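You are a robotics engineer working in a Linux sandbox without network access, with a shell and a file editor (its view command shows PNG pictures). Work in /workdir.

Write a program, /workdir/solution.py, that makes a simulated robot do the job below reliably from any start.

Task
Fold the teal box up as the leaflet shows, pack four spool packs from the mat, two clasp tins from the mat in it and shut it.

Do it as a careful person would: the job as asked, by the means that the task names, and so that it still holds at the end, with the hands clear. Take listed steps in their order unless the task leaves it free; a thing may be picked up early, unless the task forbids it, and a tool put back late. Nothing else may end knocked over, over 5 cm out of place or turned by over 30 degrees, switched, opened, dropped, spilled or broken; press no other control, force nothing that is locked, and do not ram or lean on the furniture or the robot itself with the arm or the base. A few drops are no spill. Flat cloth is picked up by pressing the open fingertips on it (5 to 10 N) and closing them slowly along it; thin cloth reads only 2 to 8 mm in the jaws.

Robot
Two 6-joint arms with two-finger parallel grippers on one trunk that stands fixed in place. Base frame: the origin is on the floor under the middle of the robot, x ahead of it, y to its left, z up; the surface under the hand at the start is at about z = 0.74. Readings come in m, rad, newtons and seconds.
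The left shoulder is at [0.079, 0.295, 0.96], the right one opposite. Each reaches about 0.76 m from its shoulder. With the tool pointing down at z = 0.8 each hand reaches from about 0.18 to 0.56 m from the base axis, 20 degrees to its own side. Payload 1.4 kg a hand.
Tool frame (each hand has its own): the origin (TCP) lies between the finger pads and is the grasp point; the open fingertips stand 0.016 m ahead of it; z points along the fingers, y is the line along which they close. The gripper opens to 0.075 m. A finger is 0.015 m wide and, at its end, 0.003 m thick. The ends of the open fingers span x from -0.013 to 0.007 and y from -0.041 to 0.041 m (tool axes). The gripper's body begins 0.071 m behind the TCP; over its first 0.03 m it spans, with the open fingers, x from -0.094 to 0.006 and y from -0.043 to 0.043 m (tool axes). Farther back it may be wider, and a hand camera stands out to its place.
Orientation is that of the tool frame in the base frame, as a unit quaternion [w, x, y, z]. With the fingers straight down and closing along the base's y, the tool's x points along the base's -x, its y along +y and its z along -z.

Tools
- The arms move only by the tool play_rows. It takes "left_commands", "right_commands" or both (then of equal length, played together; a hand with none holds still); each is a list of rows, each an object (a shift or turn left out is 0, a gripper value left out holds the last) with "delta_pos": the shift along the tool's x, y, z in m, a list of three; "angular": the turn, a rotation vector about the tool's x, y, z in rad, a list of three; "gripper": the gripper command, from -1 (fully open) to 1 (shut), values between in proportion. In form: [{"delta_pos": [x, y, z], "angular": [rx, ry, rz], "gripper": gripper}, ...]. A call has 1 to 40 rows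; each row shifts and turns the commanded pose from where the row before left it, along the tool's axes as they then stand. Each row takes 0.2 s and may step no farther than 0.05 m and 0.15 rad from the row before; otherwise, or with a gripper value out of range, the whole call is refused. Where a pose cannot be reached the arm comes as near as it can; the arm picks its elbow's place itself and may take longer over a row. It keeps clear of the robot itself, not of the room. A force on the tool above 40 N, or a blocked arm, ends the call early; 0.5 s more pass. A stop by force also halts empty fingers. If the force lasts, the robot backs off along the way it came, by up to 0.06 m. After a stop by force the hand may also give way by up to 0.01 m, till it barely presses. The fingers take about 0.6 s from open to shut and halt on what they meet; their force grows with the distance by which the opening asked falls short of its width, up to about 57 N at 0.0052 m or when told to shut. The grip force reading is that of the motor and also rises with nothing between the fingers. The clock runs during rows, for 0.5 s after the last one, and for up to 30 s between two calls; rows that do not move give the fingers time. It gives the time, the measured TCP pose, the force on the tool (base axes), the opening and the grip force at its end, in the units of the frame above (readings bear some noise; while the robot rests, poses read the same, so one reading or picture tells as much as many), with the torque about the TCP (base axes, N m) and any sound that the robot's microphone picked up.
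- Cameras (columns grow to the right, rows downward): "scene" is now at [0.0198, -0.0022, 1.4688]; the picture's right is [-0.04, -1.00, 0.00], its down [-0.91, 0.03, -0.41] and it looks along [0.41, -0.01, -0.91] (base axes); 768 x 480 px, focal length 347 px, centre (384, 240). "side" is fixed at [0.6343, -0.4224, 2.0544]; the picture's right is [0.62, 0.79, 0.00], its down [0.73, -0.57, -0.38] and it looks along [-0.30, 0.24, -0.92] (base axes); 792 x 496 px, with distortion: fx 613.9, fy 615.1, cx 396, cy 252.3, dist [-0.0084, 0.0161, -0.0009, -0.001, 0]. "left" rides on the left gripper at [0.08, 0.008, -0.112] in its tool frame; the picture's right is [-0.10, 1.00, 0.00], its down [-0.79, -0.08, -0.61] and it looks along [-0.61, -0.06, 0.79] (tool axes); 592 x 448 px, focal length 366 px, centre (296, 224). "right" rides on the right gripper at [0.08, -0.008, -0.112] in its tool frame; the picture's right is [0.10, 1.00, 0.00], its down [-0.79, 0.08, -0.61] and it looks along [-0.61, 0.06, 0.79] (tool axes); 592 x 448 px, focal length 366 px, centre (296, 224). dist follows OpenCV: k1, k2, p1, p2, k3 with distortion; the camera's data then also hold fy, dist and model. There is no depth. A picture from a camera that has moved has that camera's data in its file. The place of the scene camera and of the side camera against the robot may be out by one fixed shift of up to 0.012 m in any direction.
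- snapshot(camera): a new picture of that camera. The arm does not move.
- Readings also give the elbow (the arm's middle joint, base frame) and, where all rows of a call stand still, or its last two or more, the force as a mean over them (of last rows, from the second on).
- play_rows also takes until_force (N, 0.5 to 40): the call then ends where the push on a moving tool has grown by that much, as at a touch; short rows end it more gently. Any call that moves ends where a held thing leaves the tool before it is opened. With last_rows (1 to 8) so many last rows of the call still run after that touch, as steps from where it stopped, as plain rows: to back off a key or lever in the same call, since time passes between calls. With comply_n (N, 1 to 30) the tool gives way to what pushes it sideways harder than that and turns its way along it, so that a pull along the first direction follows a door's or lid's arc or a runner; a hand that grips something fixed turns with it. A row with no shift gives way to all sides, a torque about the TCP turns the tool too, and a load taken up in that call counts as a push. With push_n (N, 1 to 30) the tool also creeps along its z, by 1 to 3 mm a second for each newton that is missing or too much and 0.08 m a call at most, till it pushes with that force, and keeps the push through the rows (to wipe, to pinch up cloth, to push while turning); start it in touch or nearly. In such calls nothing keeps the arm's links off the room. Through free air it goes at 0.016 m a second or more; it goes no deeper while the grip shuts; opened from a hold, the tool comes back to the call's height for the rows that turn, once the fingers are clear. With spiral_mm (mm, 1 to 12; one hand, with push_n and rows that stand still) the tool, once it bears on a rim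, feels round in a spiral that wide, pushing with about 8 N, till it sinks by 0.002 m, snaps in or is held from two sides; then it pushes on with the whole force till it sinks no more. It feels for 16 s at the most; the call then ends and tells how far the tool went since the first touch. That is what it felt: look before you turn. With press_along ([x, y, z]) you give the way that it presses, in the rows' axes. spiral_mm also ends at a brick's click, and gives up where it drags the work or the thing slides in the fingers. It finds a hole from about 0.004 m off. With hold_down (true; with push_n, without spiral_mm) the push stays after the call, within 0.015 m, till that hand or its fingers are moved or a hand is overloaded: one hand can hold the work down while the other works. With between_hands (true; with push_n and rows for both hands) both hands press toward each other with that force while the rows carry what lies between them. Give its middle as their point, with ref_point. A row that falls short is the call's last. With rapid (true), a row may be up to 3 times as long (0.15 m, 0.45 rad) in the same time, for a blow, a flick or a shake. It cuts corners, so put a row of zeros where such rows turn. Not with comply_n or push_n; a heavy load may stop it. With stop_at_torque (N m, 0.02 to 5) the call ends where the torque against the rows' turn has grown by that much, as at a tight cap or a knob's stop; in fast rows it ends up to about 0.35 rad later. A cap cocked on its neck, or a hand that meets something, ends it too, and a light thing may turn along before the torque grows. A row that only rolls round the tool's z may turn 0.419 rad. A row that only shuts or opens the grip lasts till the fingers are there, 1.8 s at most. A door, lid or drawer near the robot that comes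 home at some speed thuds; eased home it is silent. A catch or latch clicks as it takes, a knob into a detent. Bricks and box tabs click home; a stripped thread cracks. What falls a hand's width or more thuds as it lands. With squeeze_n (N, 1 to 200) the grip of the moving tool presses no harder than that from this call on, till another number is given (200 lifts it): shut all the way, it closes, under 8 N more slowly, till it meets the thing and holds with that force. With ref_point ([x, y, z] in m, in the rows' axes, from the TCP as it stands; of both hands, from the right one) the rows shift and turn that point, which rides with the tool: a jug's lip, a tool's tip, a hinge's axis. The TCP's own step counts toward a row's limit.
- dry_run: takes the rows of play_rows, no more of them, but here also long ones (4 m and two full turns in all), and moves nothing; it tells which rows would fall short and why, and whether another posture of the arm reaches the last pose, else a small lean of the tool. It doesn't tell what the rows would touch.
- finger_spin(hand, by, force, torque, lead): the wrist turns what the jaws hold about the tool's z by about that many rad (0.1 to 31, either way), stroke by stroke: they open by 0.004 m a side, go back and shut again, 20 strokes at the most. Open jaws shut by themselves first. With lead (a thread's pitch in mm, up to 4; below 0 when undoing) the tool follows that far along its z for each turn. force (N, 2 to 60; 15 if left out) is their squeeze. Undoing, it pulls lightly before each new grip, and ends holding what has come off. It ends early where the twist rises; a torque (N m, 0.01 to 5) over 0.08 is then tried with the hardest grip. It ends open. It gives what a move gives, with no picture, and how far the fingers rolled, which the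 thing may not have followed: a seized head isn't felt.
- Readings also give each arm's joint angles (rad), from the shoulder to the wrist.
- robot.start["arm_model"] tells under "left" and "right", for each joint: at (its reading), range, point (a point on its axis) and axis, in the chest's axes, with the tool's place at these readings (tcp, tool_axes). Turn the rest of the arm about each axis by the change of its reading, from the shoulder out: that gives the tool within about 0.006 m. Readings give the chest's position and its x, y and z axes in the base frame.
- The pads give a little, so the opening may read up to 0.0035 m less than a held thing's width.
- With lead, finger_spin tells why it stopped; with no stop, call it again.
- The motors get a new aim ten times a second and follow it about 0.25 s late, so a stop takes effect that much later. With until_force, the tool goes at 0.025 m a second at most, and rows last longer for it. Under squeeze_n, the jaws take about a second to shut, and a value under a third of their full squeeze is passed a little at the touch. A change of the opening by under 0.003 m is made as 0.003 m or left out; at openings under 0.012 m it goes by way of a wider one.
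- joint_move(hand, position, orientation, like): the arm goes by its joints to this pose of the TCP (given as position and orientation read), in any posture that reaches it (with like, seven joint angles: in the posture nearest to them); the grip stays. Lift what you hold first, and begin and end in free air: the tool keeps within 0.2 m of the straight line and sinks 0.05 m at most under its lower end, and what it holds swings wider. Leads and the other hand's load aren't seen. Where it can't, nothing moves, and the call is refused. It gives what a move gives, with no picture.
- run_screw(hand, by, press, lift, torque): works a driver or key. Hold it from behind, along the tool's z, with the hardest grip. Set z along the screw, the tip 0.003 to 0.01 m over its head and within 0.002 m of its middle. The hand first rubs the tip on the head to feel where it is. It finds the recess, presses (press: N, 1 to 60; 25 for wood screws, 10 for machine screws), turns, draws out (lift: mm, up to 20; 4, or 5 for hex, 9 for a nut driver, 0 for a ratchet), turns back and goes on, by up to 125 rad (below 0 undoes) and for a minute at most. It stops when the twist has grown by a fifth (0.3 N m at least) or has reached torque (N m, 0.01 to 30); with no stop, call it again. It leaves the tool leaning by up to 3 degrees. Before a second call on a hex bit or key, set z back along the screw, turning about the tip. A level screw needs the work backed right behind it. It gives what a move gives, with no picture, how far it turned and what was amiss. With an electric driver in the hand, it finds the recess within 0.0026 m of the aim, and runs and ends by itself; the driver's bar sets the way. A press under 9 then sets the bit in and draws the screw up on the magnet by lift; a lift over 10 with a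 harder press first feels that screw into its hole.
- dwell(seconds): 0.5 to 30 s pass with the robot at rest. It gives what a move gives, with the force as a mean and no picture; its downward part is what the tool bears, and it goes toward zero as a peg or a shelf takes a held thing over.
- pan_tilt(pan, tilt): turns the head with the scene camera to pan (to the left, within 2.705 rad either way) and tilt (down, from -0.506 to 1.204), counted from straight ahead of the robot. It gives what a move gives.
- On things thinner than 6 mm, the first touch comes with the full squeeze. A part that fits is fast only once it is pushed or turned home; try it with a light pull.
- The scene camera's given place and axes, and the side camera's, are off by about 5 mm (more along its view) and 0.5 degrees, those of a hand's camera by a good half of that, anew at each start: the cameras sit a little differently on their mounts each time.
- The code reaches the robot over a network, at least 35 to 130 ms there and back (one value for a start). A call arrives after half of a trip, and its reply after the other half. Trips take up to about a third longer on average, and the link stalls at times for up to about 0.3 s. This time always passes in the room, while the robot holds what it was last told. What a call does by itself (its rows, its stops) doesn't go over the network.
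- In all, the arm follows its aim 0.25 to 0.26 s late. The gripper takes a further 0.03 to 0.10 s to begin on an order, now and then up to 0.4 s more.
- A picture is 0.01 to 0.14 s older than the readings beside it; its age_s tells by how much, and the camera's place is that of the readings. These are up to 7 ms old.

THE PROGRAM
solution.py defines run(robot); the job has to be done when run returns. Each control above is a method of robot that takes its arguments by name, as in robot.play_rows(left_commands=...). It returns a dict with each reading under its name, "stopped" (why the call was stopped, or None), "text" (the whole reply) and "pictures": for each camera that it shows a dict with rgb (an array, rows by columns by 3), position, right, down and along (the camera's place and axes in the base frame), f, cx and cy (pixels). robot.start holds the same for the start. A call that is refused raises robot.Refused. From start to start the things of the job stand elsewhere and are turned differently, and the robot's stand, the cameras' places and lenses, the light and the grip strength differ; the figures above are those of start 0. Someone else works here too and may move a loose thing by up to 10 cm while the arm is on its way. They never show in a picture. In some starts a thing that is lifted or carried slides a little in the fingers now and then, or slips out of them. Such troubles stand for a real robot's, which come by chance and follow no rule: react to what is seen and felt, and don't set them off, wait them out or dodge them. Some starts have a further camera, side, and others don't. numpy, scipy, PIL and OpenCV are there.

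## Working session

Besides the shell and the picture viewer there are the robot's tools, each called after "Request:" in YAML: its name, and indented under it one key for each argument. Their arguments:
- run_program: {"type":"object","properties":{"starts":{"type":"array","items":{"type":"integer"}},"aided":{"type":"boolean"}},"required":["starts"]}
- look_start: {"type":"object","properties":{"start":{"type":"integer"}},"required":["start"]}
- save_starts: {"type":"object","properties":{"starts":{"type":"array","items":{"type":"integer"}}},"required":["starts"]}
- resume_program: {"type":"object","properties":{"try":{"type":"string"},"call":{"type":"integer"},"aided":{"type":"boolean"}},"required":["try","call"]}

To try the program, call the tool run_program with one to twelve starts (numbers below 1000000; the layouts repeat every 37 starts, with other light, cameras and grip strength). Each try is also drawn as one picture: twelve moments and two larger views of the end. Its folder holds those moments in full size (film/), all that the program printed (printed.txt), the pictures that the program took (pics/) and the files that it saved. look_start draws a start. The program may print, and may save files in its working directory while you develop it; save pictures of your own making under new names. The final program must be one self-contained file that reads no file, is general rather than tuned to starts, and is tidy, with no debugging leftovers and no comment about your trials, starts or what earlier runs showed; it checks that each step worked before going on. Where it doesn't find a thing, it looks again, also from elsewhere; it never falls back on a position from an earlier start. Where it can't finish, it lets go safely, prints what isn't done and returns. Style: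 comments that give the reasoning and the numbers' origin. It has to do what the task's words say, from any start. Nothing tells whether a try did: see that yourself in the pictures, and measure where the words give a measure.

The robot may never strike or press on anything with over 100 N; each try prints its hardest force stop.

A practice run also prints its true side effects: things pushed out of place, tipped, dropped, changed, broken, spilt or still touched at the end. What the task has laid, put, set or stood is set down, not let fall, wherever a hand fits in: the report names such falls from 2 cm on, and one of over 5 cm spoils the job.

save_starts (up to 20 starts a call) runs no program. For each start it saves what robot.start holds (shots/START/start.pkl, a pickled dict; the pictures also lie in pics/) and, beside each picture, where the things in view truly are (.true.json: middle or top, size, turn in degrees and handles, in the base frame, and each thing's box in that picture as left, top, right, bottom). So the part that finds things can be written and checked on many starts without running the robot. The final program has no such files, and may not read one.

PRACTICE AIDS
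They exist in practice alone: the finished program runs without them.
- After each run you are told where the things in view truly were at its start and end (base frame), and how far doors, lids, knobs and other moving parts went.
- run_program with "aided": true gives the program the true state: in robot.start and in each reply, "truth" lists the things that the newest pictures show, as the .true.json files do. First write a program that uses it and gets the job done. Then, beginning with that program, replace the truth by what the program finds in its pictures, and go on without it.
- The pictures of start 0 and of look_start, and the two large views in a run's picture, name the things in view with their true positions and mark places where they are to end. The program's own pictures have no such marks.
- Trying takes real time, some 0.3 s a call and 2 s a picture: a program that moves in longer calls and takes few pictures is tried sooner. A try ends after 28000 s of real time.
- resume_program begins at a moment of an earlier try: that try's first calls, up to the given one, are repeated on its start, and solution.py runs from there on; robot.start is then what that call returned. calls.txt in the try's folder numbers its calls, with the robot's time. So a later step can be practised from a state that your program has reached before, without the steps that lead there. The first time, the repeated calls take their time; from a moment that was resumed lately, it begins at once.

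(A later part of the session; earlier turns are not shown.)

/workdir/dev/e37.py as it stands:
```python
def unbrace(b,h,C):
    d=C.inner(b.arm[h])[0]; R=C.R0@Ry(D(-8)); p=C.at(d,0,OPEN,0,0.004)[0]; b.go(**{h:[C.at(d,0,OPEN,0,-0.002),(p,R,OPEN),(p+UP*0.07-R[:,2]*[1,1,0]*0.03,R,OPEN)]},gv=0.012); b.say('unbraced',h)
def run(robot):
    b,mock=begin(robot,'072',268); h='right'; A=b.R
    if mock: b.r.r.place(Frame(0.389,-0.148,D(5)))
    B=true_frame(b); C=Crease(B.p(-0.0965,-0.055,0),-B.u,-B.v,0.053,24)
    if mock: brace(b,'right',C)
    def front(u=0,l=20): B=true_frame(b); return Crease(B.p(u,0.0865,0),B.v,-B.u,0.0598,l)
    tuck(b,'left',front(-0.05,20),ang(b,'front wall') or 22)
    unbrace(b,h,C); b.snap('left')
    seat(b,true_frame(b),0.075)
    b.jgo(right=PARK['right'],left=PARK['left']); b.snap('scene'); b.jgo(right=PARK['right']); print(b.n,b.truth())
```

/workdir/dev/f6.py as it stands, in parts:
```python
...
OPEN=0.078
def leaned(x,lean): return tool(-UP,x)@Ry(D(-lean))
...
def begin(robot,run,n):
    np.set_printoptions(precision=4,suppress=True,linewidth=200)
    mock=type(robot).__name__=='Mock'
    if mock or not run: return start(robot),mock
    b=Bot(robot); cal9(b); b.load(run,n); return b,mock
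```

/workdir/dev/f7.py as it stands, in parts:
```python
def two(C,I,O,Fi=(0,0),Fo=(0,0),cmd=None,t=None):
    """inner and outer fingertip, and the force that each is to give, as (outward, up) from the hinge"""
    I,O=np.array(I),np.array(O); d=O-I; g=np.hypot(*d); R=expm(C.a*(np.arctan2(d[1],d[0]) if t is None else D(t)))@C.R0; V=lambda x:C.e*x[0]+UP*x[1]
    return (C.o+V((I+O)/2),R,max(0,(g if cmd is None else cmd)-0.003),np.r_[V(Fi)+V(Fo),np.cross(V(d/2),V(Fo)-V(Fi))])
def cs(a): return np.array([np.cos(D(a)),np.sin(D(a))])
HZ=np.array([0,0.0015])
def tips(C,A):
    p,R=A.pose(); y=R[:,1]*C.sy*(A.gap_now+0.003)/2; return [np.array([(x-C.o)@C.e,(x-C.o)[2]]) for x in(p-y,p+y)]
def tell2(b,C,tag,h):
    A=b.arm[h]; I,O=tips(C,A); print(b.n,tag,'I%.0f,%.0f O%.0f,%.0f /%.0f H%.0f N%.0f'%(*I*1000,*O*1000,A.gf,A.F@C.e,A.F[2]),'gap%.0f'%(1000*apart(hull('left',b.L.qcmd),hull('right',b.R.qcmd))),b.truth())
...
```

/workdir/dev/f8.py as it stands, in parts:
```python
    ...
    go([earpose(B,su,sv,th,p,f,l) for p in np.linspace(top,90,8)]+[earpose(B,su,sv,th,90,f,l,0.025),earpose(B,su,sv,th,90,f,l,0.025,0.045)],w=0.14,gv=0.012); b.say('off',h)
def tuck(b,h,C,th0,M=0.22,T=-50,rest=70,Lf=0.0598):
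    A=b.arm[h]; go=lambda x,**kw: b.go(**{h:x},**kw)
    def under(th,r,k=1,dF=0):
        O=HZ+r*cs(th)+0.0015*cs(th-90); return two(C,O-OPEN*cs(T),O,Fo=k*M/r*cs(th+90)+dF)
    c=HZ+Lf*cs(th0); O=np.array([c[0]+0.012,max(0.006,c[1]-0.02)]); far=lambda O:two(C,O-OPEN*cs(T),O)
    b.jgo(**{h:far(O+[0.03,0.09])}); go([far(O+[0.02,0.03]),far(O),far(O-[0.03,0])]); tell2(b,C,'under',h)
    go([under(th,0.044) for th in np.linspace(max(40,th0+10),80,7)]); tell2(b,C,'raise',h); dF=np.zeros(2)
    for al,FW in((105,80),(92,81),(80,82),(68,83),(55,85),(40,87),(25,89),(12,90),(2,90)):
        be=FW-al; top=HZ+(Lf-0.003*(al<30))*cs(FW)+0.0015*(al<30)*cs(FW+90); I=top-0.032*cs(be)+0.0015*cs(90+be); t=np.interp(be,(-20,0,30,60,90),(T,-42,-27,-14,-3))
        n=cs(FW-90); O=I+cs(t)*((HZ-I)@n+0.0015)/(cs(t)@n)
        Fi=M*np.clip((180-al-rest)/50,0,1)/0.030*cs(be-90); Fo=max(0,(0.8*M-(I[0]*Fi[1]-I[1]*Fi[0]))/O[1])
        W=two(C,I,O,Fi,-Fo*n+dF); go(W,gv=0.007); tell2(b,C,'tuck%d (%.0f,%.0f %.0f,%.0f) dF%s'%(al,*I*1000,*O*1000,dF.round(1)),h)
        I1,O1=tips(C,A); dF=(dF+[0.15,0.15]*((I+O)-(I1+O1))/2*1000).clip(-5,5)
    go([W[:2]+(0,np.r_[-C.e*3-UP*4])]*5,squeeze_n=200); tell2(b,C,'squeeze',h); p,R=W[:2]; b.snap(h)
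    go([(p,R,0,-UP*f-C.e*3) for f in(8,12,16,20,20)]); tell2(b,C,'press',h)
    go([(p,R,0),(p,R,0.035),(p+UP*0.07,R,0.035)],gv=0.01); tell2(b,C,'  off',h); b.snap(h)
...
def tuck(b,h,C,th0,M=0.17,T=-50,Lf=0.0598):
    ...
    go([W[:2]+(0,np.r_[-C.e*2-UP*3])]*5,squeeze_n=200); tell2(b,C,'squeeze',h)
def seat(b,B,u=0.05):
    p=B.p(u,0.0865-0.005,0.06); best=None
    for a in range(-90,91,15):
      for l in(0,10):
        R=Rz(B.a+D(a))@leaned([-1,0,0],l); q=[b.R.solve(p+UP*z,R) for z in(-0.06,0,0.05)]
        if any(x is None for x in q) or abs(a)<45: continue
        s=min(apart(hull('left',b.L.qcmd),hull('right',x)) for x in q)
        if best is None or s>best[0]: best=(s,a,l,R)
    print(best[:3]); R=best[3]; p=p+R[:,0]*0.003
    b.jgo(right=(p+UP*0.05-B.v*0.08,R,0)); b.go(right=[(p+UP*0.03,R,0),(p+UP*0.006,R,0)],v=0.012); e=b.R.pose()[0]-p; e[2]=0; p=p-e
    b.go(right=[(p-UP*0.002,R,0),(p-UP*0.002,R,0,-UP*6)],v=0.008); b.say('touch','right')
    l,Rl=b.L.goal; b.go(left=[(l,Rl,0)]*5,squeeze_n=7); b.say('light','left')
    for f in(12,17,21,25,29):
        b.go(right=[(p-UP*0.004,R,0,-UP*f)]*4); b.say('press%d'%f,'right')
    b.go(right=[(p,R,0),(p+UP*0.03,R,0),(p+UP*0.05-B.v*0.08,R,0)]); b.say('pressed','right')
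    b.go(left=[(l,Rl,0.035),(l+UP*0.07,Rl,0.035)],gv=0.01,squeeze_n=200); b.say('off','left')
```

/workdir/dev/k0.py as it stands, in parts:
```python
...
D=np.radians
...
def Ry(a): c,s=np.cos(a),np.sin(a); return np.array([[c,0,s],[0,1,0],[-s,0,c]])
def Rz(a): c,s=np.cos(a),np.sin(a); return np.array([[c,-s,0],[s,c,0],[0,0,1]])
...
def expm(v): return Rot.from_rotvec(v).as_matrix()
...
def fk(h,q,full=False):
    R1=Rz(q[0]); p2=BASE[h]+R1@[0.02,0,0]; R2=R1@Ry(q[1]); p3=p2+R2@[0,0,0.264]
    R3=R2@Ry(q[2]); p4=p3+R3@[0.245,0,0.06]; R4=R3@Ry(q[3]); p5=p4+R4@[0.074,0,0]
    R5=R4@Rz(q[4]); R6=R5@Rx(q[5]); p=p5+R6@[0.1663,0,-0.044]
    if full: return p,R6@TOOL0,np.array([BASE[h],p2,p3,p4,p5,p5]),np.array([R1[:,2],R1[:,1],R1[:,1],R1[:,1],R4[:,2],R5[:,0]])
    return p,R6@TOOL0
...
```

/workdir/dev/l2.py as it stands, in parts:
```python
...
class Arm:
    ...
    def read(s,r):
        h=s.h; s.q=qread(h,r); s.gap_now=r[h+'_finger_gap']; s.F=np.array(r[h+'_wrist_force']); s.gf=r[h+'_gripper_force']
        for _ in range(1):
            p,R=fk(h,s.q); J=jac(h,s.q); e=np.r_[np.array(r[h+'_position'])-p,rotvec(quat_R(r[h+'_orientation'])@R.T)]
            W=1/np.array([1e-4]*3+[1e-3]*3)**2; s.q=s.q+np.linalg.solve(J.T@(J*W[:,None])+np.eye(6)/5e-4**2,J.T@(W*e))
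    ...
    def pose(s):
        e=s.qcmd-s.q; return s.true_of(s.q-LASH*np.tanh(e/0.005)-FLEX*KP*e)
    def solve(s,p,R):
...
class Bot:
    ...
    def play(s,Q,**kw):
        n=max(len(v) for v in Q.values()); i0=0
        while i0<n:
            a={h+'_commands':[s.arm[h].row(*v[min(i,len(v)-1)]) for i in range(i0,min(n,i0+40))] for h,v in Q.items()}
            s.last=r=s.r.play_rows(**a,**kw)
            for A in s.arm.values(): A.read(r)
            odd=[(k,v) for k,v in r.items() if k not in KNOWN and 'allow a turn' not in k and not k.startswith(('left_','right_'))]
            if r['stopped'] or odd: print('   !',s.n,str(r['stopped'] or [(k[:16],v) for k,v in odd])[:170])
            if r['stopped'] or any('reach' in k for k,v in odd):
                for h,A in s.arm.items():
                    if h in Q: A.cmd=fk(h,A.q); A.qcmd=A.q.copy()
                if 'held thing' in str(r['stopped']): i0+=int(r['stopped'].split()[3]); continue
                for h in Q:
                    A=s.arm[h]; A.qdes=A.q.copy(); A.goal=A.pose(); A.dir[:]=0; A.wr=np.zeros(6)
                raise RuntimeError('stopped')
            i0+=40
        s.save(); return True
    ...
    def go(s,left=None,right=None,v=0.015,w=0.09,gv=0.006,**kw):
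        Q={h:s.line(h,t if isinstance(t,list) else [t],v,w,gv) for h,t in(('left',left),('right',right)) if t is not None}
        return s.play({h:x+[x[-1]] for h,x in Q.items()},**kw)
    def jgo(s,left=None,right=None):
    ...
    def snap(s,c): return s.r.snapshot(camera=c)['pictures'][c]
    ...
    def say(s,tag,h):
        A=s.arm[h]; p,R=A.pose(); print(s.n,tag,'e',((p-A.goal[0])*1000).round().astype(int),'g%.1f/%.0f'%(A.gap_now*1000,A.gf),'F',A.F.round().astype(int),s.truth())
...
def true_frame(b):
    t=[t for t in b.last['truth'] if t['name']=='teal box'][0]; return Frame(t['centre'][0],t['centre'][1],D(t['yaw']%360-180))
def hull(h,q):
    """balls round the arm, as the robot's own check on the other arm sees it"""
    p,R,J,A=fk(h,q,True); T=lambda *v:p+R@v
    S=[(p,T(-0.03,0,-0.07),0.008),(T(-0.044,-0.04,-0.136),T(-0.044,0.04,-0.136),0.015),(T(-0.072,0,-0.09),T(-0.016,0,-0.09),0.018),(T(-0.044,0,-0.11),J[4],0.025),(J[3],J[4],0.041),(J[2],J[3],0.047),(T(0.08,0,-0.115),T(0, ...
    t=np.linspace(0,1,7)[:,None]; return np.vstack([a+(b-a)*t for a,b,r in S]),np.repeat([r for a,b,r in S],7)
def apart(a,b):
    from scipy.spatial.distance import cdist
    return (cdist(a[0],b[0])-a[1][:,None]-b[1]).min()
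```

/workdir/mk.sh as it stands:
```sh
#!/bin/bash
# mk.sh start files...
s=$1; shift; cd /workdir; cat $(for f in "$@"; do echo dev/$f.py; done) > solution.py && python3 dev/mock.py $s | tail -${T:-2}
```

```bash
cd /workdir; head -22 runs/073_start9/printed.txt
```

```text
270 under I-20,71 O30,10 /0 H6 N4 gap137 [391 -147 5] fw=29 iw=68 lfe=88 rbe=85 rfe=89 rs=89
271 raise (-23,91 27,31) dp[0. 0.] I-30,91 O20,30 /0 H4 N-11 gap90 [391 -147 5] tilt2 bw=3 fw=49 iw=68 lfe=88 rbe=85 rfe=89 rs=89
272 raise (-32,97 18,37) dp[5. 1.] I-31,92 O20,32 /0 H4 N-10 gap87 [391 -147 5] tilt3 bw=3 fw=50 iw=68 lfe=88 rbe=85 rfe=89 rs=89
273 raise (-40,100 10,40) dp[4. 4.] I-34,93 O18,35 /0 H5 N-9 gap80 [391 -147 5] tilt3 bw=3 fw=55 iw=68 lfe=88 rbe=85 rfe=89 rs=89
274 raise (-44,101 6,41) dp[-1.  8.] I-39,92 O14,35 /0 H7 N-8 gap72 [391 -147 5] tilt2 bw=2 fw=65 iw=68 lfe=88 rbe=85 rfe=89 rs=89
275 raise (-44,101 6,41) dp[-7. 12.] I-42,93 O11,36 /0 H7 N-9 gap68 [391 -148 5] tilt2 bw=2 fw=71 iw=68 lfe=88 rbe=85 rfe=89 rs=89
276 raise (-44,101 6,41) dp[-10.  16.] I-46,94 O8,37 /0 H6 N-10 gap66 [391 -148 5] tilt2 bw=2 fw=76 iw=68 lfe=88 rbe=85 rfe=89 rs=89
   ! 277 stopped in row 6 (left hand): the held thing left the tool; the commanded pose is now the measured one
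277 tuck-28 (-23,78 5,44) dp[-12.  18.] I-32,85 O-3,52 /0 H1 N-0 gap102 [390 -150 6] fw=90 iw=69 lfe=90 rbe=85 rfe=90 rs=89
278 tuck-28 (-23,78 5,44) dp[-7. 13.] I-31,86 O-2,52 /1 H-0 N1 gap90 [390 -150 6] fw=90 iw=69 lfe=90 rbe=85 rfe=90 rs=89
279 tuck-14 (-26,71 5,38) dp[-2.  7.] I-33,80 O-2,48 /1 H8 N2 gap91 [390 -151 6] fw=90 iw=69 lfe=90 rbe=85 rfe=90 rs=89
280 tuck-14 (-26,71 5,38) dp[3. 1.] I-29,77 O1,44 /1 H1 N4 gap107 [390 -151 6] fw=85 iw=70 lfe=89 rbe=85 rfe=89 rs=89 wt=2
281 tuck0 (-29,63 4,33) dp[ 6. -4.] I-34,70 O-3,39 /1 H7 N4 gap108 [390 -151 6] fw=90 iw=78 lfe=90 rbe=85 rfe=90 rs=89 wt=2
282 tuck0 (-29,63 4,33) dp[11. -7.] I-30,68 O1,37 /0 H-1 N6 gap123 [390 -151 6] fw=85 iw=86 lfe=89 rbe=85 rfe=89 rs=89 wt=3
283 tuck14 (-31,54 3,29) dp[ 12. -10.] I-35,60 O-3,34 /0 H7 N5 gap122 [390 -151 6] fw=90 iw=96 lfe=90 rbe=85 rfe=90 rs=89 wt=5
284 tuck14 (-31,54 3,29) dp[ 17. -13.] I-31,58 O0,31 /1 H-0 N7 gap136 [390 -151 6] fw=87 iw=103 lfe=89 rbe=85 rfe=89 rs=89 wt=6
285 tuck28 (-31,45 2,26) dp[ 19. -14.] I-34,52 O-2,29 /1 H7 N6 gap134 [390 -151 6] fw=90 iw=112 lfe=90 rbe=85 rfe=90 rs=89 wt=6
286 tuck28 (-31,45 2,26) dp[ 22. -17.] I-31,48 O-0,26 /1 H-1 N8 gap149 [390 -151 6] fw=84 iw=119 lfe=89 rbe=85 rfe=89 rs=89 wt=8
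287 tuck42 (-28,37 2,23) dp[ 24. -17.] I-31,43 O-3,27 /2 H8 N7 gap121 [390 -151 6] fw=90 iw=127 lfe=90 rbe=85 rfe=90 rs=89 wt=8
288 tuck42 (-28,37 2,23) dp[ 25. -19.] I-31,41 O-3,25 /2 H1 N7 gap130 [390 -151 6] fw=89 iw=130 lfe=90 rbe=85 rfe=90 rs=89 wt=8
289 tuck56 (-24,29 2,20) dp[ 25. -21.] I-28,34 O-4,24 /5 H11 N10 gap102 [391 -152 6] fw=90 iw=139 lfe=90 rbe=85 rfe=90 rs=89 wt=10
290 tuck56 (-24,29 2,20) dp[ 25. -23.] I-28,33 O-4,23 /6 H6 N13 gap102 [391 -152 5] fw=90 iw=139 lfe=90 rbe=85 rfe=90 rs=89 wt=11
```

View /workdir/runs/073_start9/film.png

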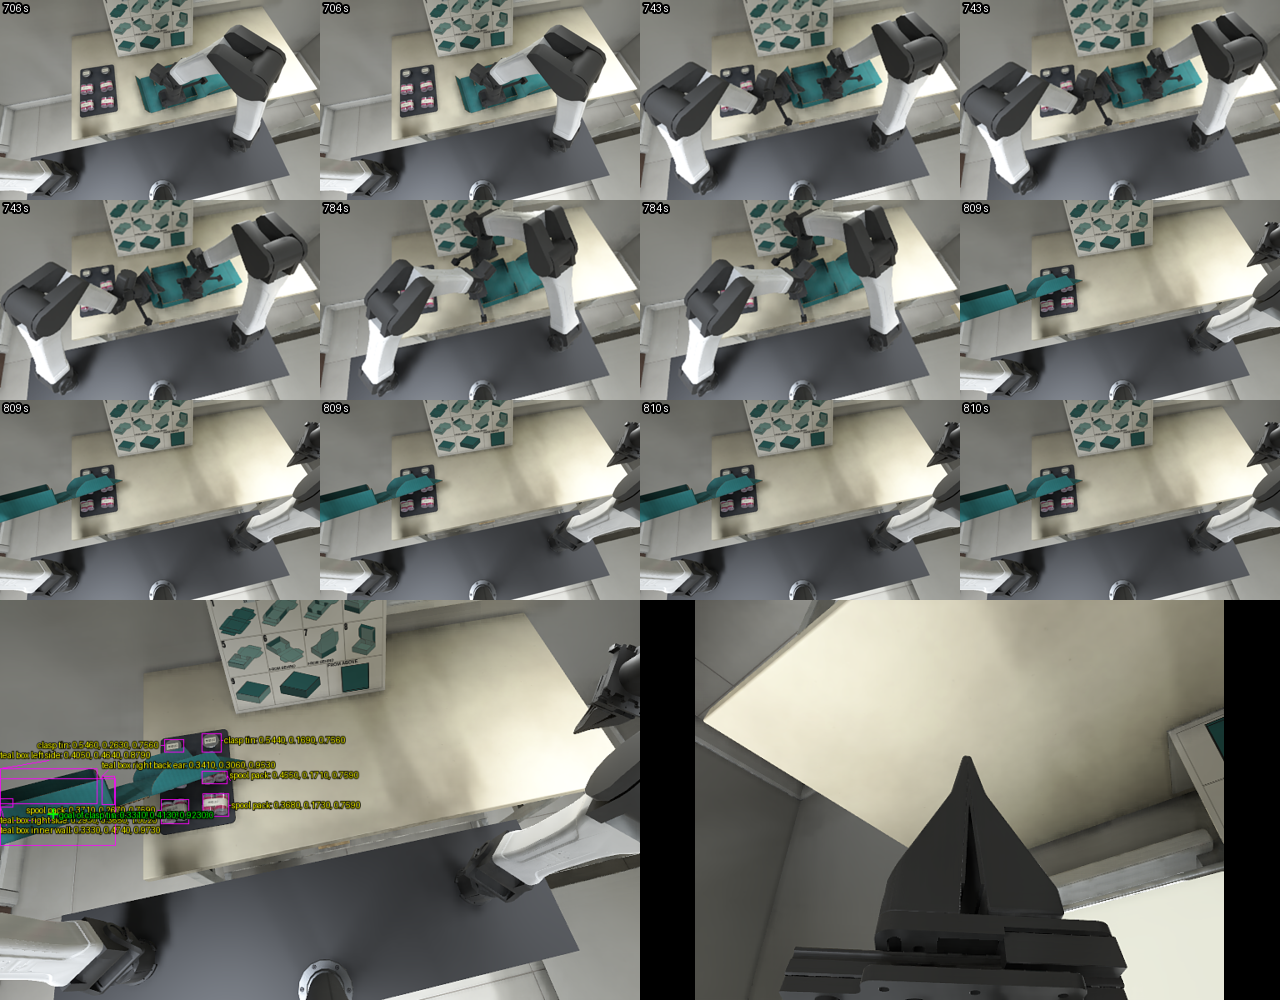

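```bash
cd /workdir
python3 - <<'E'
s=open('/workdir/dev/f8.py').read()
i=s.rindex('def tuck('); j=s.index('def seat(')
s=s[:i]+'''def tuck(b,h,C,th0,M=0.18,T=-50,Lf=0.0598):
    A=b.arm[h]; go=lambda x,**kw: b.go(**{h:x},**kw)
    def under(th,r):
        O=HZ+r*cs(th)+0.0015*cs(th-90); return two(C,O-OPEN*cs(T),O,Fo=(-M/r*np.sin(D(th)),0))
    c=HZ+Lf*cs(th0); O=np.array([c[0]+0.012,max(0.006,c[1]-0.02)]); far=lambda O:two(C,O-OPEN*cs(T),O)
    b.jgo(**{h:far(O+[0.03,0.09])}); go([far(O+[0.02,0.03]),far(O),far(O-[0.03,0])]); tell2(b,C,'under',h)
    go([under(th,0.042) for th in np.linspace(max(40,th0+10),86,7)]); tell2(b,C,'raise',h); dz=0
    for be,FW,f in((-25,87,0),(-12,87,1),(0,88,3),(18,89,4),(36,90,4),(55,90,5),(72,90,6)):
        top=HZ+Lf*cs(FW)+np.clip((be-50)/38,0,1)*np.array([-0.005,-0.003]); I=top-np.interp(be,(0,56),(0.034,0.042))*cs(be)+0.0015*cs(90+be); t=np.interp(be,(-25,0,30,60,90),(T,-42,-30,-16,-3))
        n=cs(FW-90); O=I+cs(t)*((HZ-I)@n+0.0015)/(cs(t)@n); Fi=f*cs(be-90); Fo=max(0,(M-(I[0]*Fi[1]-I[1]*Fi[0]))/max(0.03,O[1]))
        W=two(C,I,O,Fi,-Fo*n*np.interp(be,(0,55),(1,0.7))+[0,dz]); go(W,gv=0.007); tell2(b,C,'tuck%d (%.0f,%.0f %.0f,%.0f) dz%.1f'%(be,*I*1000,*O*1000,dz),h)
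        dz=np.clip(dz+150*(O-tips(C,A)[1])[1],-6,2)
    W=two(C,(-0.010,0.019),(-0.001,0.019),cmd=0.003); go([W[:3]+(-UP*3,)]*5,squeeze_n=200); tell2(b,C,'squeeze',h)
    p,R=A.pose(); go([(p,R,0,-UP*3)]*3); tell2(b,C,'ease',h)
'''+s[j:]
s=s.replace("b.go(left=[(l,Rl,0)]*5,squeeze_n=7)","b.go(left=[(l,Rl,0,-UP*3)]*5,squeeze_n=7)").replace("[(l,Rl,0.035),(l+UP*0.07,Rl,0.035)]","[(l,Rl,0.075),(l+UP*0.08,Rl,0.075)]")
open('/workdir/dev/f8.py','w').write(s)
s=open('/workdir/dev/e37.py').read()
s=s.replace("begin(robot,'072',268)","begin(robot,'071',268)").replace("-0.055","-0.035")
open('/workdir/dev/e37.py','w').write(s)
E
T=50 ./mk.sh 9 k0 l2 f6 f7 f8 e37 | cut -c1-120 | tail -20
```

```text
14 tuck0 (-32,63 3,32) dz0.0 I-32,62 O2,31 /0 H1 N0 gap92 [389 -148 5] 
15 tuck18 (-34,51 2,26) dz0.1 I-35,51 O2,26 /0 H1 N0 gap94 [389 -148 5] 
16 tuck36 (-33,40 2,22) dz0.1 I-33,39 O1,22 /0 H1 N0 gap90 [389 -148 5] 
17 tuck55 (-26,27 2,18) dz0.2 I-26,27 O1,18 /0 H1 N0 gap63 [389 -148 5] 
18 tuck72 (-17,20 2,16) dz0.2 I-18,20 O1,16 /0 H1 N0 gap42 [389 -148 5] 
19 squeeze I-7,19 O-4,19 /0 H1 N0 gap10 [389 -148 5] 
20 ease I-8,19 O-5,19 /0 H1 N0 gap9 [389 -148 5] 
21 unbraced e [ 0 -1  0] g75.0/0 F [0 0 0] [389 -148 5] 
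(np.float64(0.01772196284805984), -90, 0)
25 touch e [0 0 0] g0.0/0 F [0 0 0] [389 -148 5] 
26 light e [-1  0  0] g0.0/0 F [0 1 0] [389 -148 5] 
27 press12 e [0 0 0] g0.0/0 F [0 0 0] [389 -148 5] 
28 press17 e [0 0 0] g0.0/0 F [0 0 0] [389 -148 5] 
29 press21 e [0 0 0] g0.0/0 F [0 0 0] [389 -148 5] 
30 press25 e [0 0 0] g0.0/0 F [0 0 0] [389 -148 5] 
31 press29 e [0 0 0] g0.0/0 F [0 0 0] [389 -148 5] 
32 pressed e [ 0 -1  0] g0.0/0 F [0 0 0] [389 -148 5] 
33 off e [-1 -1  0] g75.0/0 F [0 1 0] [389 -148 5] 
36 [389 -148 5] 
calls 32
```

```bash
cd /workdir; python3 - <<'E'
s=open('/workdir/dev/f8.py').read()
s=s.replace("""    W=two(C,(-0.010,0.019),(-0.001,0.019),cmd=0.003);""","""    p,R=A.pose(); go([(p,R,W[2],-UP*3)]*2); tell2(b,C,'ease',h); free()
    W=two(C,(-0.010,0.019),(0.001,0.019),cmd=0.003);""").replace("def tuck(b,h,C,th0,M=0.18","def tuck(b,h,C,th0,free,M=0.18")
open('/workdir/dev/f8.py','w').write(s)
s=open('/workdir/dev/e37.py').read()
s=s.replace("or 22)","or 22,lambda:unbrace(b,h,C))").replace("    unbrace(b,h,C); b.snap('left')","    b.snap('left')")
open('/workdir/dev/e37.py','w').write(s)
E
T=50 ./mk.sh 9 k0 l2 f6 f7 f8 e37 | cut -c1-120 | tail -18 | head -8
```

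```text
17 tuck55 (-26,27 2,18) dz0.2 I-26,27 O1,18 /0 H1 N0 gap63 [389 -148 5] 
18 tuck72 (-17,20 2,16) dz0.2 I-18,20 O1,16 /0 H1 N0 gap42 [389 -148 5] 
19 ease I-18,19 O1,16 /0 H1 N0 gap41 [389 -148 5] 
20 unbraced e [ 0 -1  0] g75.0/0 F [0 0 0] [389 -148 5] 
21 squeeze I-6,19 O-3,19 /0 H1 N0 gap22 [389 -148 5] 
22 ease I-7,19 O-4,19 /0 H1 N0 gap21 [389 -148 5] 
(np.float64(0.01859068991515249), -90, 0)
26 touch e [0 0 0] g0.0/0 F [0 0 0] [389 -148 5] 
```

Request:
resume_program:
  try: "071_start9"
  call: 268
  aided: true

```text
start 9: the program crashed; ended at 762 s after 14 calls; force stops 0; side effects: order box front is still touched; order box inner is still touched; picture: runs/074_start9/film.png
truly, at the start (base frame, m): teal box middle [0.397, -0.143, 0.741], turned -173.0 degrees; spool pack middle [0.456, 0.171, 0.759], turned -85.0 degrees; teal box inside top [0.397, -0.145, 0.743], turned -173.0 degrees; spool pack middle [0.368, 0.173, 0.759], turned -96.0 degrees; spool pack middle [0.371, 0.267, 0.759], turned -87.0 degrees; spool pack middle [0.459, 0.265, 0.759], turned -93.0 degrees; clasp tin middle [0.544, 0.169, 0.756], turned -91.0 degrees; clasp tin middle [0.547, 0.263, 0.756], turned -91.0 degrees; teal box right front ear middle [0.262, -0.046, 0.741], turned to -0.0 degrees (shut 90.0, open 0.0); teal box wall top middle [0.38, -0.001, 0.741], turned to -0.0 degrees (shut 90.0, open 0.0); teal box front wall middle [0.384, -0.03, 0.741], turned to -0.0 degrees (shut 90.0, open 0.0); teal box inner wall middle [0.377, 0.028, 0.741], turned to -0.0 degrees (shut 90.0, open 0.0); teal box right side middle [0.275, -0.157, 0.741], turned to 0.0 degrees (shut 90.0, open 0.0); mat middle [0.457, 0.218, 0.742], turned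 -91.0 degrees; teal box right back ear middle [0.288, -0.269, 0.741], turned to 0.0 degrees (shut 90.0, open 0.0); teal box left front ear middle [0.506, -0.017, 0.741], turned to -0.0 degrees (shut 90.0, open 0.0)
truly, at the end (base frame, m): teal box middle [0.39, -0.149, 0.742], turned -175.0 degrees; spool pack middle [0.456, 0.171, 0.759], turned -85.0 degrees; teal box inside top [0.391, -0.15, 0.744], turned -175.0 degrees; spool pack middle [0.368, 0.173, 0.759], turned -96.0 degrees; spool pack middle [0.371, 0.267, 0.759], turned -87.0 degrees; spool pack middle [0.459, 0.265, 0.759], turned -93.0 degrees; clasp tin middle [0.544, 0.169, 0.756], turned -91.0 degrees; clasp tin middle [0.547, 0.263, 0.756], turned -91.0 degrees; teal box right front ear middle [0.316, -0.072, 0.768], turned to 90.0 degrees (shut 90.0, open 0.0); teal box inner wall middle [0.383, -0.068, 0.772], turned to 122.3 degrees (shut 90.0, open 0.0); teal box front wall middle [0.383, -0.062, 0.768], turned to 90.6 degrees (shut 90.0, open 0.0); teal box wall top middle [0.383, -0.065, 0.796], turned to 57.0 degrees (shut 90.0, open 0.0); teal box right side middle [0.294, -0.157, 0.769], turned to 89.2 degrees (shut 90.0, open 0.0); teal box right back ear middle [0.331, -0.238, 0.77], turned to 88.8 degrees (shut 90.0, open 0.0); teal box left front ear middle [0.45, -0.059, 0.768], turned to 90.0 degrees (shut 90.0, open 0.0); teal box back wall middle [0.401, -0.262, 0.743], turned to -0.9 degrees (shut 90.0, open 0.0)
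truly, parts that move: teal box right front ear turns from 90 (shut) to 0 (open) degrees: -0 at the start, -0 to 90.1 on the way, 90 at the end; teal box wall top turns from 90 (shut) to 0 (open) degrees: -0 at the start, -0.2 to 57 on the way, 57 at the end; teal box front wall turns from 90 (shut) to 0 (open) degrees: -0 at the start, -0 to 90.6 on the way, 90.6 at the end; teal box inner wall turns from 90 (shut) to 0 (open) degrees: -0 at the start, -0 to 135.9 on the way, 122.3 at the end; teal box right side turns from 90 (shut) to 0 (open) degrees: 0 at the start, 0 to 89.3 on the way, 89.2 at the end; teal box right back ear turns from 90 (shut) to 0 (open) degrees: 0 at the start, 0 to 88.9 on the way, 88.8 at the end; teal box left front ear turns from 90 (shut) to 0 (open) degrees: -0 at the start, -0 to 90.1 on the way, 90 at the end; teal box back wall turns from 90 (shut) to 0 (open) degrees: -0 at the start, -0.9 to 0.2 on the way, -0.9 at the end
89 rs=89
   ! 272 stopped in row 6 (left hand): the held thing left the tool; the commanded pose is now the measured one
272 tuck-25 (-27,77 4,40) dz0.0 I-27,76 O4,39 /1 H1 N1 gap94 [391 -150 5] fw=81 iw=78 lfe=89 rbe=89 rfe=89 rs=89 wt=2
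273 tuck-12 (-30,70 3,36) dz0.2 I-34,73 O-2,38 /1 H6 N-2 gap67 [391 -150 5] fw=90 iw=73 lfe=90 rbe=89 rfe=90 rs=89 wt=2
274 tuck0 (-32,63 3,32) dz-0.1 I-35,63 O-2,32 /1 H7 N4 gap97 [391 -150 5] fw=89 iw=92 lfe=90 rbe=89 rfe=90 rs=89 wt=4
275 tuck18 (-34,51 2,26) dz-0.2 I-38,55 O-2,29 /1 H6 N5 gap106 [391 -150 5] fw=90 iw=103 lfe=90 rbe=89 rfe=90 rs=89 wt=6
276 tuck36 (-33,40 2,22) dz-0.6 I-35,44 O-3,27 /2 H9 N6 gap87 [391 -151 5] fw=90 iw=120 lfe=90 rbe=89 rfe=90 rs=89 wt=7
277 tuck55 (-26,27 2,18) dz-1.3 I-31,33 O-4,24 /7 H7 N6 gap63 [391 -151 5] fw=90 iw=136 lfe=90 rbe=89 rfe=90 rs=89 wt=11
   ! 278 stopped in row 3 (left hand): the held thing left the tool; the commanded pose is now the measured one
278 tuck72 (-17,20 2,16) dz-2.1 I-20,27 O-4,24 /36 H-1 N0 gap39 [391 -151 5] fw=90 iw=128 lfe=90 rbe=89 rfe=90 rs=89 wt=41
279 ease I-19,27 O1,24 /6 H1 N0 gap37 [391 -146 6] fw=90 iw=128 lfe=90 rbe=89 rfe=90 rs=89 wt=35
280 unbraced e [27 10 33] g75.0/0 F [-2  3 -4] [392 -143 8] fw=90 iw=127 lfe=90 rbe=89 rfe=90 rs=89 wt=37
281 squeeze I-12,24 O-1,23 /52 H9 N5 gap19 [390 -149 5] tilt1 fw=91 iw=122 lfe=90 rbe=89 rfe=90 rs=89 wt=57
   ! 282 [('left hand out of', 'row 1 (row 1: the arm would meet the other arm; short by 0.015 m and 0.035 rad)')]
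Traceback (most recent call last):
  File "solution.py", line 433, in run
    tuck(b,'left',front(-0.05,20),ang(b,'front wall') or 22,lambda:unbrace(b,h,C))
    ~~~~^^^^^^^^^^^^^^^^^^^^^^^^^^^^^^^^^^^^^^^^^^^^^^^^^^^^^^^^^^^^^^^^^^^^^^^^^^
  File "solution.py", line 408, in tuck
    p,R=A.pose(); go([(p,R,0,-UP*3)]*3); tell2(b,C,'ease',h)
                  ~~^^^^^^^^^^^^^^^^^^^
  File "solution.py", line 395, in <lambda>
    A=b.arm[h]; go=lambda x,**kw: b.go(**{h:x},**kw)
                                  ~~~~^^^^^^^^^^^^^^
  File "solution.py", line 133, in go
    return s.play({h:x+[x[-1]] for h,x in Q.items()},**kw)
           ~~~~~~^^^^^^^^^^^^^^^^^^^^^^^^^^^^^^^^^^^^^^^^^
  File "solution.py", line 117, in play
    raise RuntimeError('stopped')
RuntimeError: stopped
```

```bash
cd /workdir
python3 - <<'E'
s=open('/workdir/dev/l2.py').read()
old=s[s.index("                for h,A in s.arm.items():\n                    if h in Q"):s.index("                for h in Q:\n                    A=s.arm[h]; A.qdes")]
new="""                for h,A in s.arm.items():
                    if h in Q or r['stopped']: A.cmd=fk(h,A.q); Q.setdefault(h,[(A.qdes,A.gap)])
                if 'held thing' in str(r['stopped']): i0=min(n-1,i0+int(r['stopped'].split()[3])); continue
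"""
s=s.replace(old,new)
open('/workdir/dev/l2.py','w').write(s)
s=open('/workdir/dev/e37.py').read()
s=s.replace("(p+UP*0.07-R[:,2]*[1,1,0]*0.03,R,OPEN)]","(p+UP*0.07-R[:,2]*[1,1,0]*0.03,R,OPEN),(p+UP*0.08-R[:,2]*[1,1,0]*0.15,R,OPEN)]")
open('/workdir/dev/e37.py','w').write(s)
E
sed -n '/def play/,/s.save(); return True/p' dev/l2.py; T=50 ./mk.sh 9 k0 l2 f6 f7 f8 e37 | cut -c1-120 | tail -18 | head -8
```

```text
    def play(s,Q,**kw):
        n=max(len(v) for v in Q.values()); i0=0
        while i0<n:
            a={h+'_commands':[s.arm[h].row(*v[min(i,len(v)-1)]) for i in range(i0,min(n,i0+40))] for h,v in Q.items()}
            s.last=r=s.r.play_rows(**a,**kw)
            for A in s.arm.values(): A.read(r)
            odd=[(k,v) for k,v in r.items() if k not in KNOWN and 'allow a turn' not in k and not k.startswith(('left_','right_'))]
            if r['stopped'] or odd: print('   !',s.n,str(r['stopped'] or [(k[:16],v) for k,v in odd])[:170])
            if r['stopped'] or any('reach' in k for k,v in odd):
                for h,A in s.arm.items():
                    if h in Q or r['stopped']: A.cmd=fk(h,A.q); Q.setdefault(h,[(A.qdes,A.gap)])
                if 'held thing' in str(r['stopped']): i0=min(n-1,i0+int(r['stopped'].split()[3])); continue
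                for h in Q:
                    A=s.arm[h]; A.qdes=A.q.copy(); A.goal=A.pose(); A.dir[:]=0; A.wr=np.zeros(6)
                raise RuntimeError('stopped')
            i0+=40
        s.save(); return True
17 tuck55 (-26,27 2,18) dz0.2 I-26,27 O1,18 /0 H1 N0 gap63 [389 -148 5] 
18 tuck72 (-17,20 2,16) dz0.2 I-18,20 O1,16 /0 H1 N0 gap42 [389 -148 5] 
19 ease I-18,19 O1,16 /0 H1 N0 gap41 [389 -148 5] 
20 unbraced e [ 0 -1  0] g75.0/0 F [0 0 0] [389 -148 5] 
21 squeeze I-6,19 O-3,19 /0 H1 N0 gap80 [389 -148 5] 
22 ease I-7,19 O-4,19 /0 H1 N0 gap79 [389 -148 5] 
(np.float64(0.01859068991515249), -90, 0)
26 touch e [0 0 0] g0.0/0 F [0 0 0] [389 -148 5] 
```

```bash
cd /workdir; sed -i 's/i0=min(n-1,i0+int/i0=min(n-1,i0+int/; s/int(r\[.stopped.\].split()\[3\])); continue/int(r["stopped"].split()[3])); n=max(n,i0+3); continue/' dev/l2.py; grep -n "held thing" dev/l2.py; T=1 ./mk.sh 9 k0 l2 f6 f7 f8 e37
```

```text
78:                if 'held thing' in str(r['stopped']): i0=min(n-1,i0+int(r["stopped"].split()[3])); n=max(n,i0+3); continue
calls 33
```

Request:
resume_program:
  try: "074_start9"
  call: 268
  aided: true

```text
start 9: the program crashed; ended at 771 s after 18 calls; force stops 0; side effects: order box front is still touched; order box inner is still touched; picture: runs/075_start9/film.png
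truly, at the start (base frame, m): teal box middle [0.397, -0.143, 0.741], turned -173.0 degrees; spool pack middle [0.456, 0.171, 0.759], turned -85.0 degrees; teal box inside top [0.397, -0.145, 0.743], turned -173.0 degrees; spool pack middle [0.368, 0.173, 0.759], turned -96.0 degrees; spool pack middle [0.371, 0.267, 0.759], turned -87.0 degrees; spool pack middle [0.459, 0.265, 0.759], turned -93.0 degrees; clasp tin middle [0.544, 0.169, 0.756], turned -91.0 degrees; clasp tin middle [0.547, 0.263, 0.756], turned -91.0 degrees; teal box right front ear middle [0.262, -0.046, 0.741], turned to -0.0 degrees (shut 90.0, open 0.0); teal box wall top middle [0.38, -0.001, 0.741], turned to -0.0 degrees (shut 90.0, open 0.0); teal box front wall middle [0.384, -0.03, 0.741], turned to -0.0 degrees (shut 90.0, open 0.0); teal box inner wall middle [0.377, 0.028, 0.741], turned to -0.0 degrees (shut 90.0, open 0.0); teal box right side middle [0.275, -0.157, 0.741], turned to 0.0 degrees (shut 90.0, open 0.0); mat middle [0.457, 0.218, 0.742], turned -91.0 degrees; teal box right back ear middle [0.288, -0.269, 0.741], turned to 0.0 degrees (shut 90.0, open 0.0); teal box left front ear middle [0.506, -0.017, 0.741], turned to -0.0 degrees (shut 90.0, open 0.0)
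truly, at the end (base frame, m): teal box middle [0.388, -0.147, 0.742], turned -175.0 degrees; spool pack middle [0.456, 0.171, 0.759], turned -85.0 degrees; teal box inside top [0.388, -0.148, 0.743], turned -175.0 degrees; spool pack middle [0.368, 0.173, 0.759], turned -96.0 degrees; spool pack middle [0.371, 0.267, 0.759], turned -87.0 degrees; spool pack middle [0.459, 0.265, 0.759], turned -93.0 degrees; clasp tin middle [0.544, 0.169, 0.756], turned -91.0 degrees; clasp tin middle [0.547, 0.263, 0.756], turned -91.0 degrees; teal box right front ear middle [0.314, -0.069, 0.769], turned to 90.0 degrees (shut 90.0, open 0.0); teal box inner wall middle [0.381, -0.067, 0.772], turned to 121.3 degrees (shut 90.0, open 0.0); teal box front wall middle [0.381, -0.061, 0.768], turned to 90.5 degrees (shut 90.0, open 0.0); teal box wall top middle [0.381, -0.064, 0.797], turned to 58.1 degrees (shut 90.0, open 0.0); teal box right side middle [0.291, -0.155, 0.769], turned to 89.6 degrees (shut 90.0, open 0.0); teal box right back ear middle [0.328, -0.236, 0.769], turned to 88.9 degrees (shut 90.0, open 0.0); teal box left back ear middle [0.462, -0.225, 0.769], turned to 88.5 degrees (shut 90.0, open 0.0); teal box back wall middle [0.397, -0.26, 0.742], turned to -0.0 degrees (shut 90.0, open 0.0)
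truly, parts that move: teal box right front ear turns from 90 (shut) to 0 (open) degrees: -0 at the start, -0 to 90.7 on the way, 90 at the end; teal box wall top turns from 90 (shut) to 0 (open) degrees: -0 at the start, -0 to 58.1 on the way, 58.1 at the end; teal box front wall turns from 90 (shut) to 0 (open) degrees: -0 at the start, -0 to 90.5 on the way, 90.5 at the end; teal box inner wall turns from 90 (shut) to 0 (open) degrees: -0 at the start, -0 to 135.3 on the way, 121.3 at the end; teal box right side turns from 90 (shut) to 0 (open) degrees: 0 at the start, 0 to 89.6 on the way, 89.6 at the end; teal box right back ear turns from 90 (shut) to 0 (open) degrees: 0 at the start, 0 to 88.9 on the way, 88.9 at the end; teal box left front ear turns from 90 (shut) to 0 (open) degrees: -0 at the start, -0 to 90.7 on the way, 90 at the end; teal box back wall turns from 90 (shut) to 0 (open) degrees: 0.2 at the start, 0 to 0.2 on the way, -0 at the end
rs=89
271 raise I-41,91 O11,33 /0 H11 N2 gap56 [390 -147 5] fw=76 iw=68 lfe=88 rbe=89 rfe=89 rs=89
   ! 272 stopped in row 6 (left hand): the held thing left the tool; the commanded pose is now the measured one
273 tuck-25 (-27,77 4,40) dz0.0 I-26,75 O4,39 /1 H0 N2 gap76 [391 -150 5] fw=82 iw=75 lfe=89 rbe=89 rfe=89 rs=89 wt=2
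274 tuck-12 (-30,70 3,36) dz0.3 I-34,71 O-1,36 /1 H6 N-3 gap67 [391 -150 5] fw=90 iw=76 lfe=91 rbe=89 rfe=91 rs=89 wt=2
275 tuck0 (-32,63 3,32) dz0.2 I-35,62 O-2,32 /1 H5 N2 gap95 [391 -150 5] fw=90 iw=92 lfe=90 rbe=89 rfe=90 rs=89 wt=4
276 tuck18 (-34,51 2,26) dz0.2 I-37,54 O-1,29 /1 H7 N5 gap103 [391 -150 5] fw=90 iw=104 lfe=90 rbe=89 rfe=90 rs=89 wt=6
277 tuck36 (-33,40 2,22) dz-0.2 I-34,44 O-1,27 /2 H10 N7 gap86 [391 -150 5] fw=90 iw=120 lfe=90 rbe=89 rfe=90 rs=89 wt=8
278 tuck55 (-26,27 2,18) dz-0.9 I-29,33 O-2,24 /7 H8 N7 gap62 [391 -150 5] fw=90 iw=135 lfe=90 rbe=89 rfe=90 rs=89 wt=11
279 tuck72 (-17,20 2,16) dz-1.7 I-21,28 O-2,24 /8 H9 N6 gap42 [391 -150 5] fw=90 iw=128 lfe=90 rbe=89 rfe=90 rs=89 wt=35
280 ease I-21,29 O-2,25 /7 H4 N-4 gap38 [391 -150 5] fw=90 iw=128 lfe=90 rbe=89 rfe=90 rs=89 wt=35
   ! 281 stopped in row 9 (left hand): the held thing left the tool; the commanded pose is now the measured one
282 unbraced e [-1 -1 -2] g74.8/0 F [-6  3  0] [390 -148 5] fw=90 iw=128 lfe=90 rbe=89 rfe=90 rlw=92 rs=89 wt=36
283 squeeze I-12,24 O-1,24 /38 H9 N5 gap82 [390 -149 5] tilt1 fw=90 iw=122 lfe=90 rbe=89 rfe=90 rlw=92 rs=90 wt=57
284 ease I-11,25 O0,25 /38 H4 N-1 gap80 [389 -148 5] fw=90 iw=122 lfe=90 rbe=89 rfe=90 rlw=92 rs=90 wt=58
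(np.float64(0.011426742731529188), -90, 0)
   ! 286 [('right hand out o', 'row 25 (row 25: the arm would meet the other arm; short by 0.004 m and 0.035 rad)')]
Traceback (most recent call last):
  File "solution.py", line 435, in run
    seat(b,true_frame(b),0.075)
    ~~~~^^^^^^^^^^^^^^^^^^^^^^^
  File "solution.py", line 418, in seat
    b.jgo(right=(p+UP*0.05-B.v*0.08,R,0)); b.go(right=[(p+UP*0.03,R,0),(p+UP*0.006,R,0)],v=0.012); e=b.R.pose()[0]-p; e[2]=0; p=p-e
    ~~~~~^^^^^^^^^^^^^^^^^^^^^^^^^^^^^^^^
  File "solution.py", line 142, in jgo
    return s.play(Q)
           ~~~~~~^^^
  File "solution.py", line 117, in play
    raise RuntimeError('stopped')
RuntimeError: stopped
```

```bash
cd /workdir; python3 - <<'E'
s=open('/workdir/dev/f8.py').read()
i=s.index('def seat(')
s=s[:i]+'''def seat(b,B,u=0.05):
    l,Rl=b.L.goal; Rl=Rl@Ry(D(-9)); b.go(left=[(l,Rl,0,-UP*4)]*5,squeeze_n=7); b.say('light','left'); B=true_frame(b)
    p=B.p(u,0.0865-0.005,0.06); best=None; HL=hull('left',b.L.qcmd)
    for a in (-120,-105,-90,-75,-60,60,75,90,105,120):
     for l_ in(0,14,25,35):
      for t in(0,8,16):
        R=expm(B.v*D(t))@Rz(B.a+D(a))@leaned([-1,0,0],l_); q=[b.R.solve(p+UP*z,R) for z in(-0.06,0,0.03)]
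        if any(x is None for x in q): continue
        s=min(apart(HL,hull('right',x)) for x in q)
        if best is None or s>best[0]: best=(s,a,l_,t,R)
    print(best[:4]); R=best[4]; p=p+R[:,0]*0.003
    b.jgo(right=(p+UP*0.05-B.v*0.12,R,0)); b.go(right=[(p+UP*0.03,R,0),(p+UP*0.006,R,0)],v=0.012); e=b.R.pose()[0]-p; e[2]=0; p=p-e
    b.go(right=[(p-UP*0.002,R,0),(p-UP*0.002,R,0,-UP*6)],v=0.008); b.say('touch','right')
    for f in(12,17,21,25,29):
        b.go(right=[(p-UP*0.004,R,0,-UP*f)]*4); b.say('press%d'%f,'right')
    b.go(right=[(p,R,0),(p+UP*0.03,R,0),(p+UP*0.05-B.v*0.12,R,0)]); b.say('pressed','right')
    b.go(left=[(l,Rl,0.075),(l+UP*0.08,Rl,0.075)],gv=0.01,squeeze_n=200); b.say('off','left')
'''
open('/workdir/dev/f8.py','w').write(s)
s=open('/workdir/dev/e37.py').read()
s=s.replace("begin(robot,'071',268)","begin(robot,'075',284)").replace("    tuck(b,","    if mock: tuck(b,").replace("    b.snap('left')\n","")
open('/workdir/dev/e38.py','w').write(s)
E
T=50 ./mk.sh 9 k0 l2 f6 f7 f8 e38 | cut -c1-120 | tail -13 | head -4
```

```text
22 ease I-7,19 O-4,19 /0 H1 N0 gap79 [389 -148 5] 
23 light e [-1 -1  0] g0.0/0 F [0 1 0] [389 -148 5] 
(np.float64(0.040605652743817014), 60, 35, 16)
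26 touch e [0 0 0] g0.0/0 F [0 0 0] [389 -148 5] 
```

```bash
cd /workdir; sed -i 's/if any(x is None for x in q): continue\n        s=min(apart(HL/XX/' dev/f8.py; python3 - <<'E'
s=open('/workdir/dev/f8.py').read()
s=s.replace("""        if any(x is None for x in q): continue
        s=min(apart(HL""","""        if any(x is None for x in q) or not -0.35<R[:,2]@B.v<0.1: continue
        s=min(apart(HL""")
open('/workdir/dev/f8.py','w').write(s)
E
T=50 ./mk.sh 9 k0 l2 f6 f7 f8 e38 | cut -c1-120 | tail -13 | head -4
```

```text
22 ease I-7,19 O-4,19 /0 H1 N0 gap79 [389 -148 5] 
23 light e [-1 -1  0] g0.0/0 F [0 1 0] [389 -148 5] 
(np.float64(0.03820416093794908), -90, 0, 0)
26 touch e [0 0 0] g0.0/0 F [0 0 0] [389 -148 5] 
```

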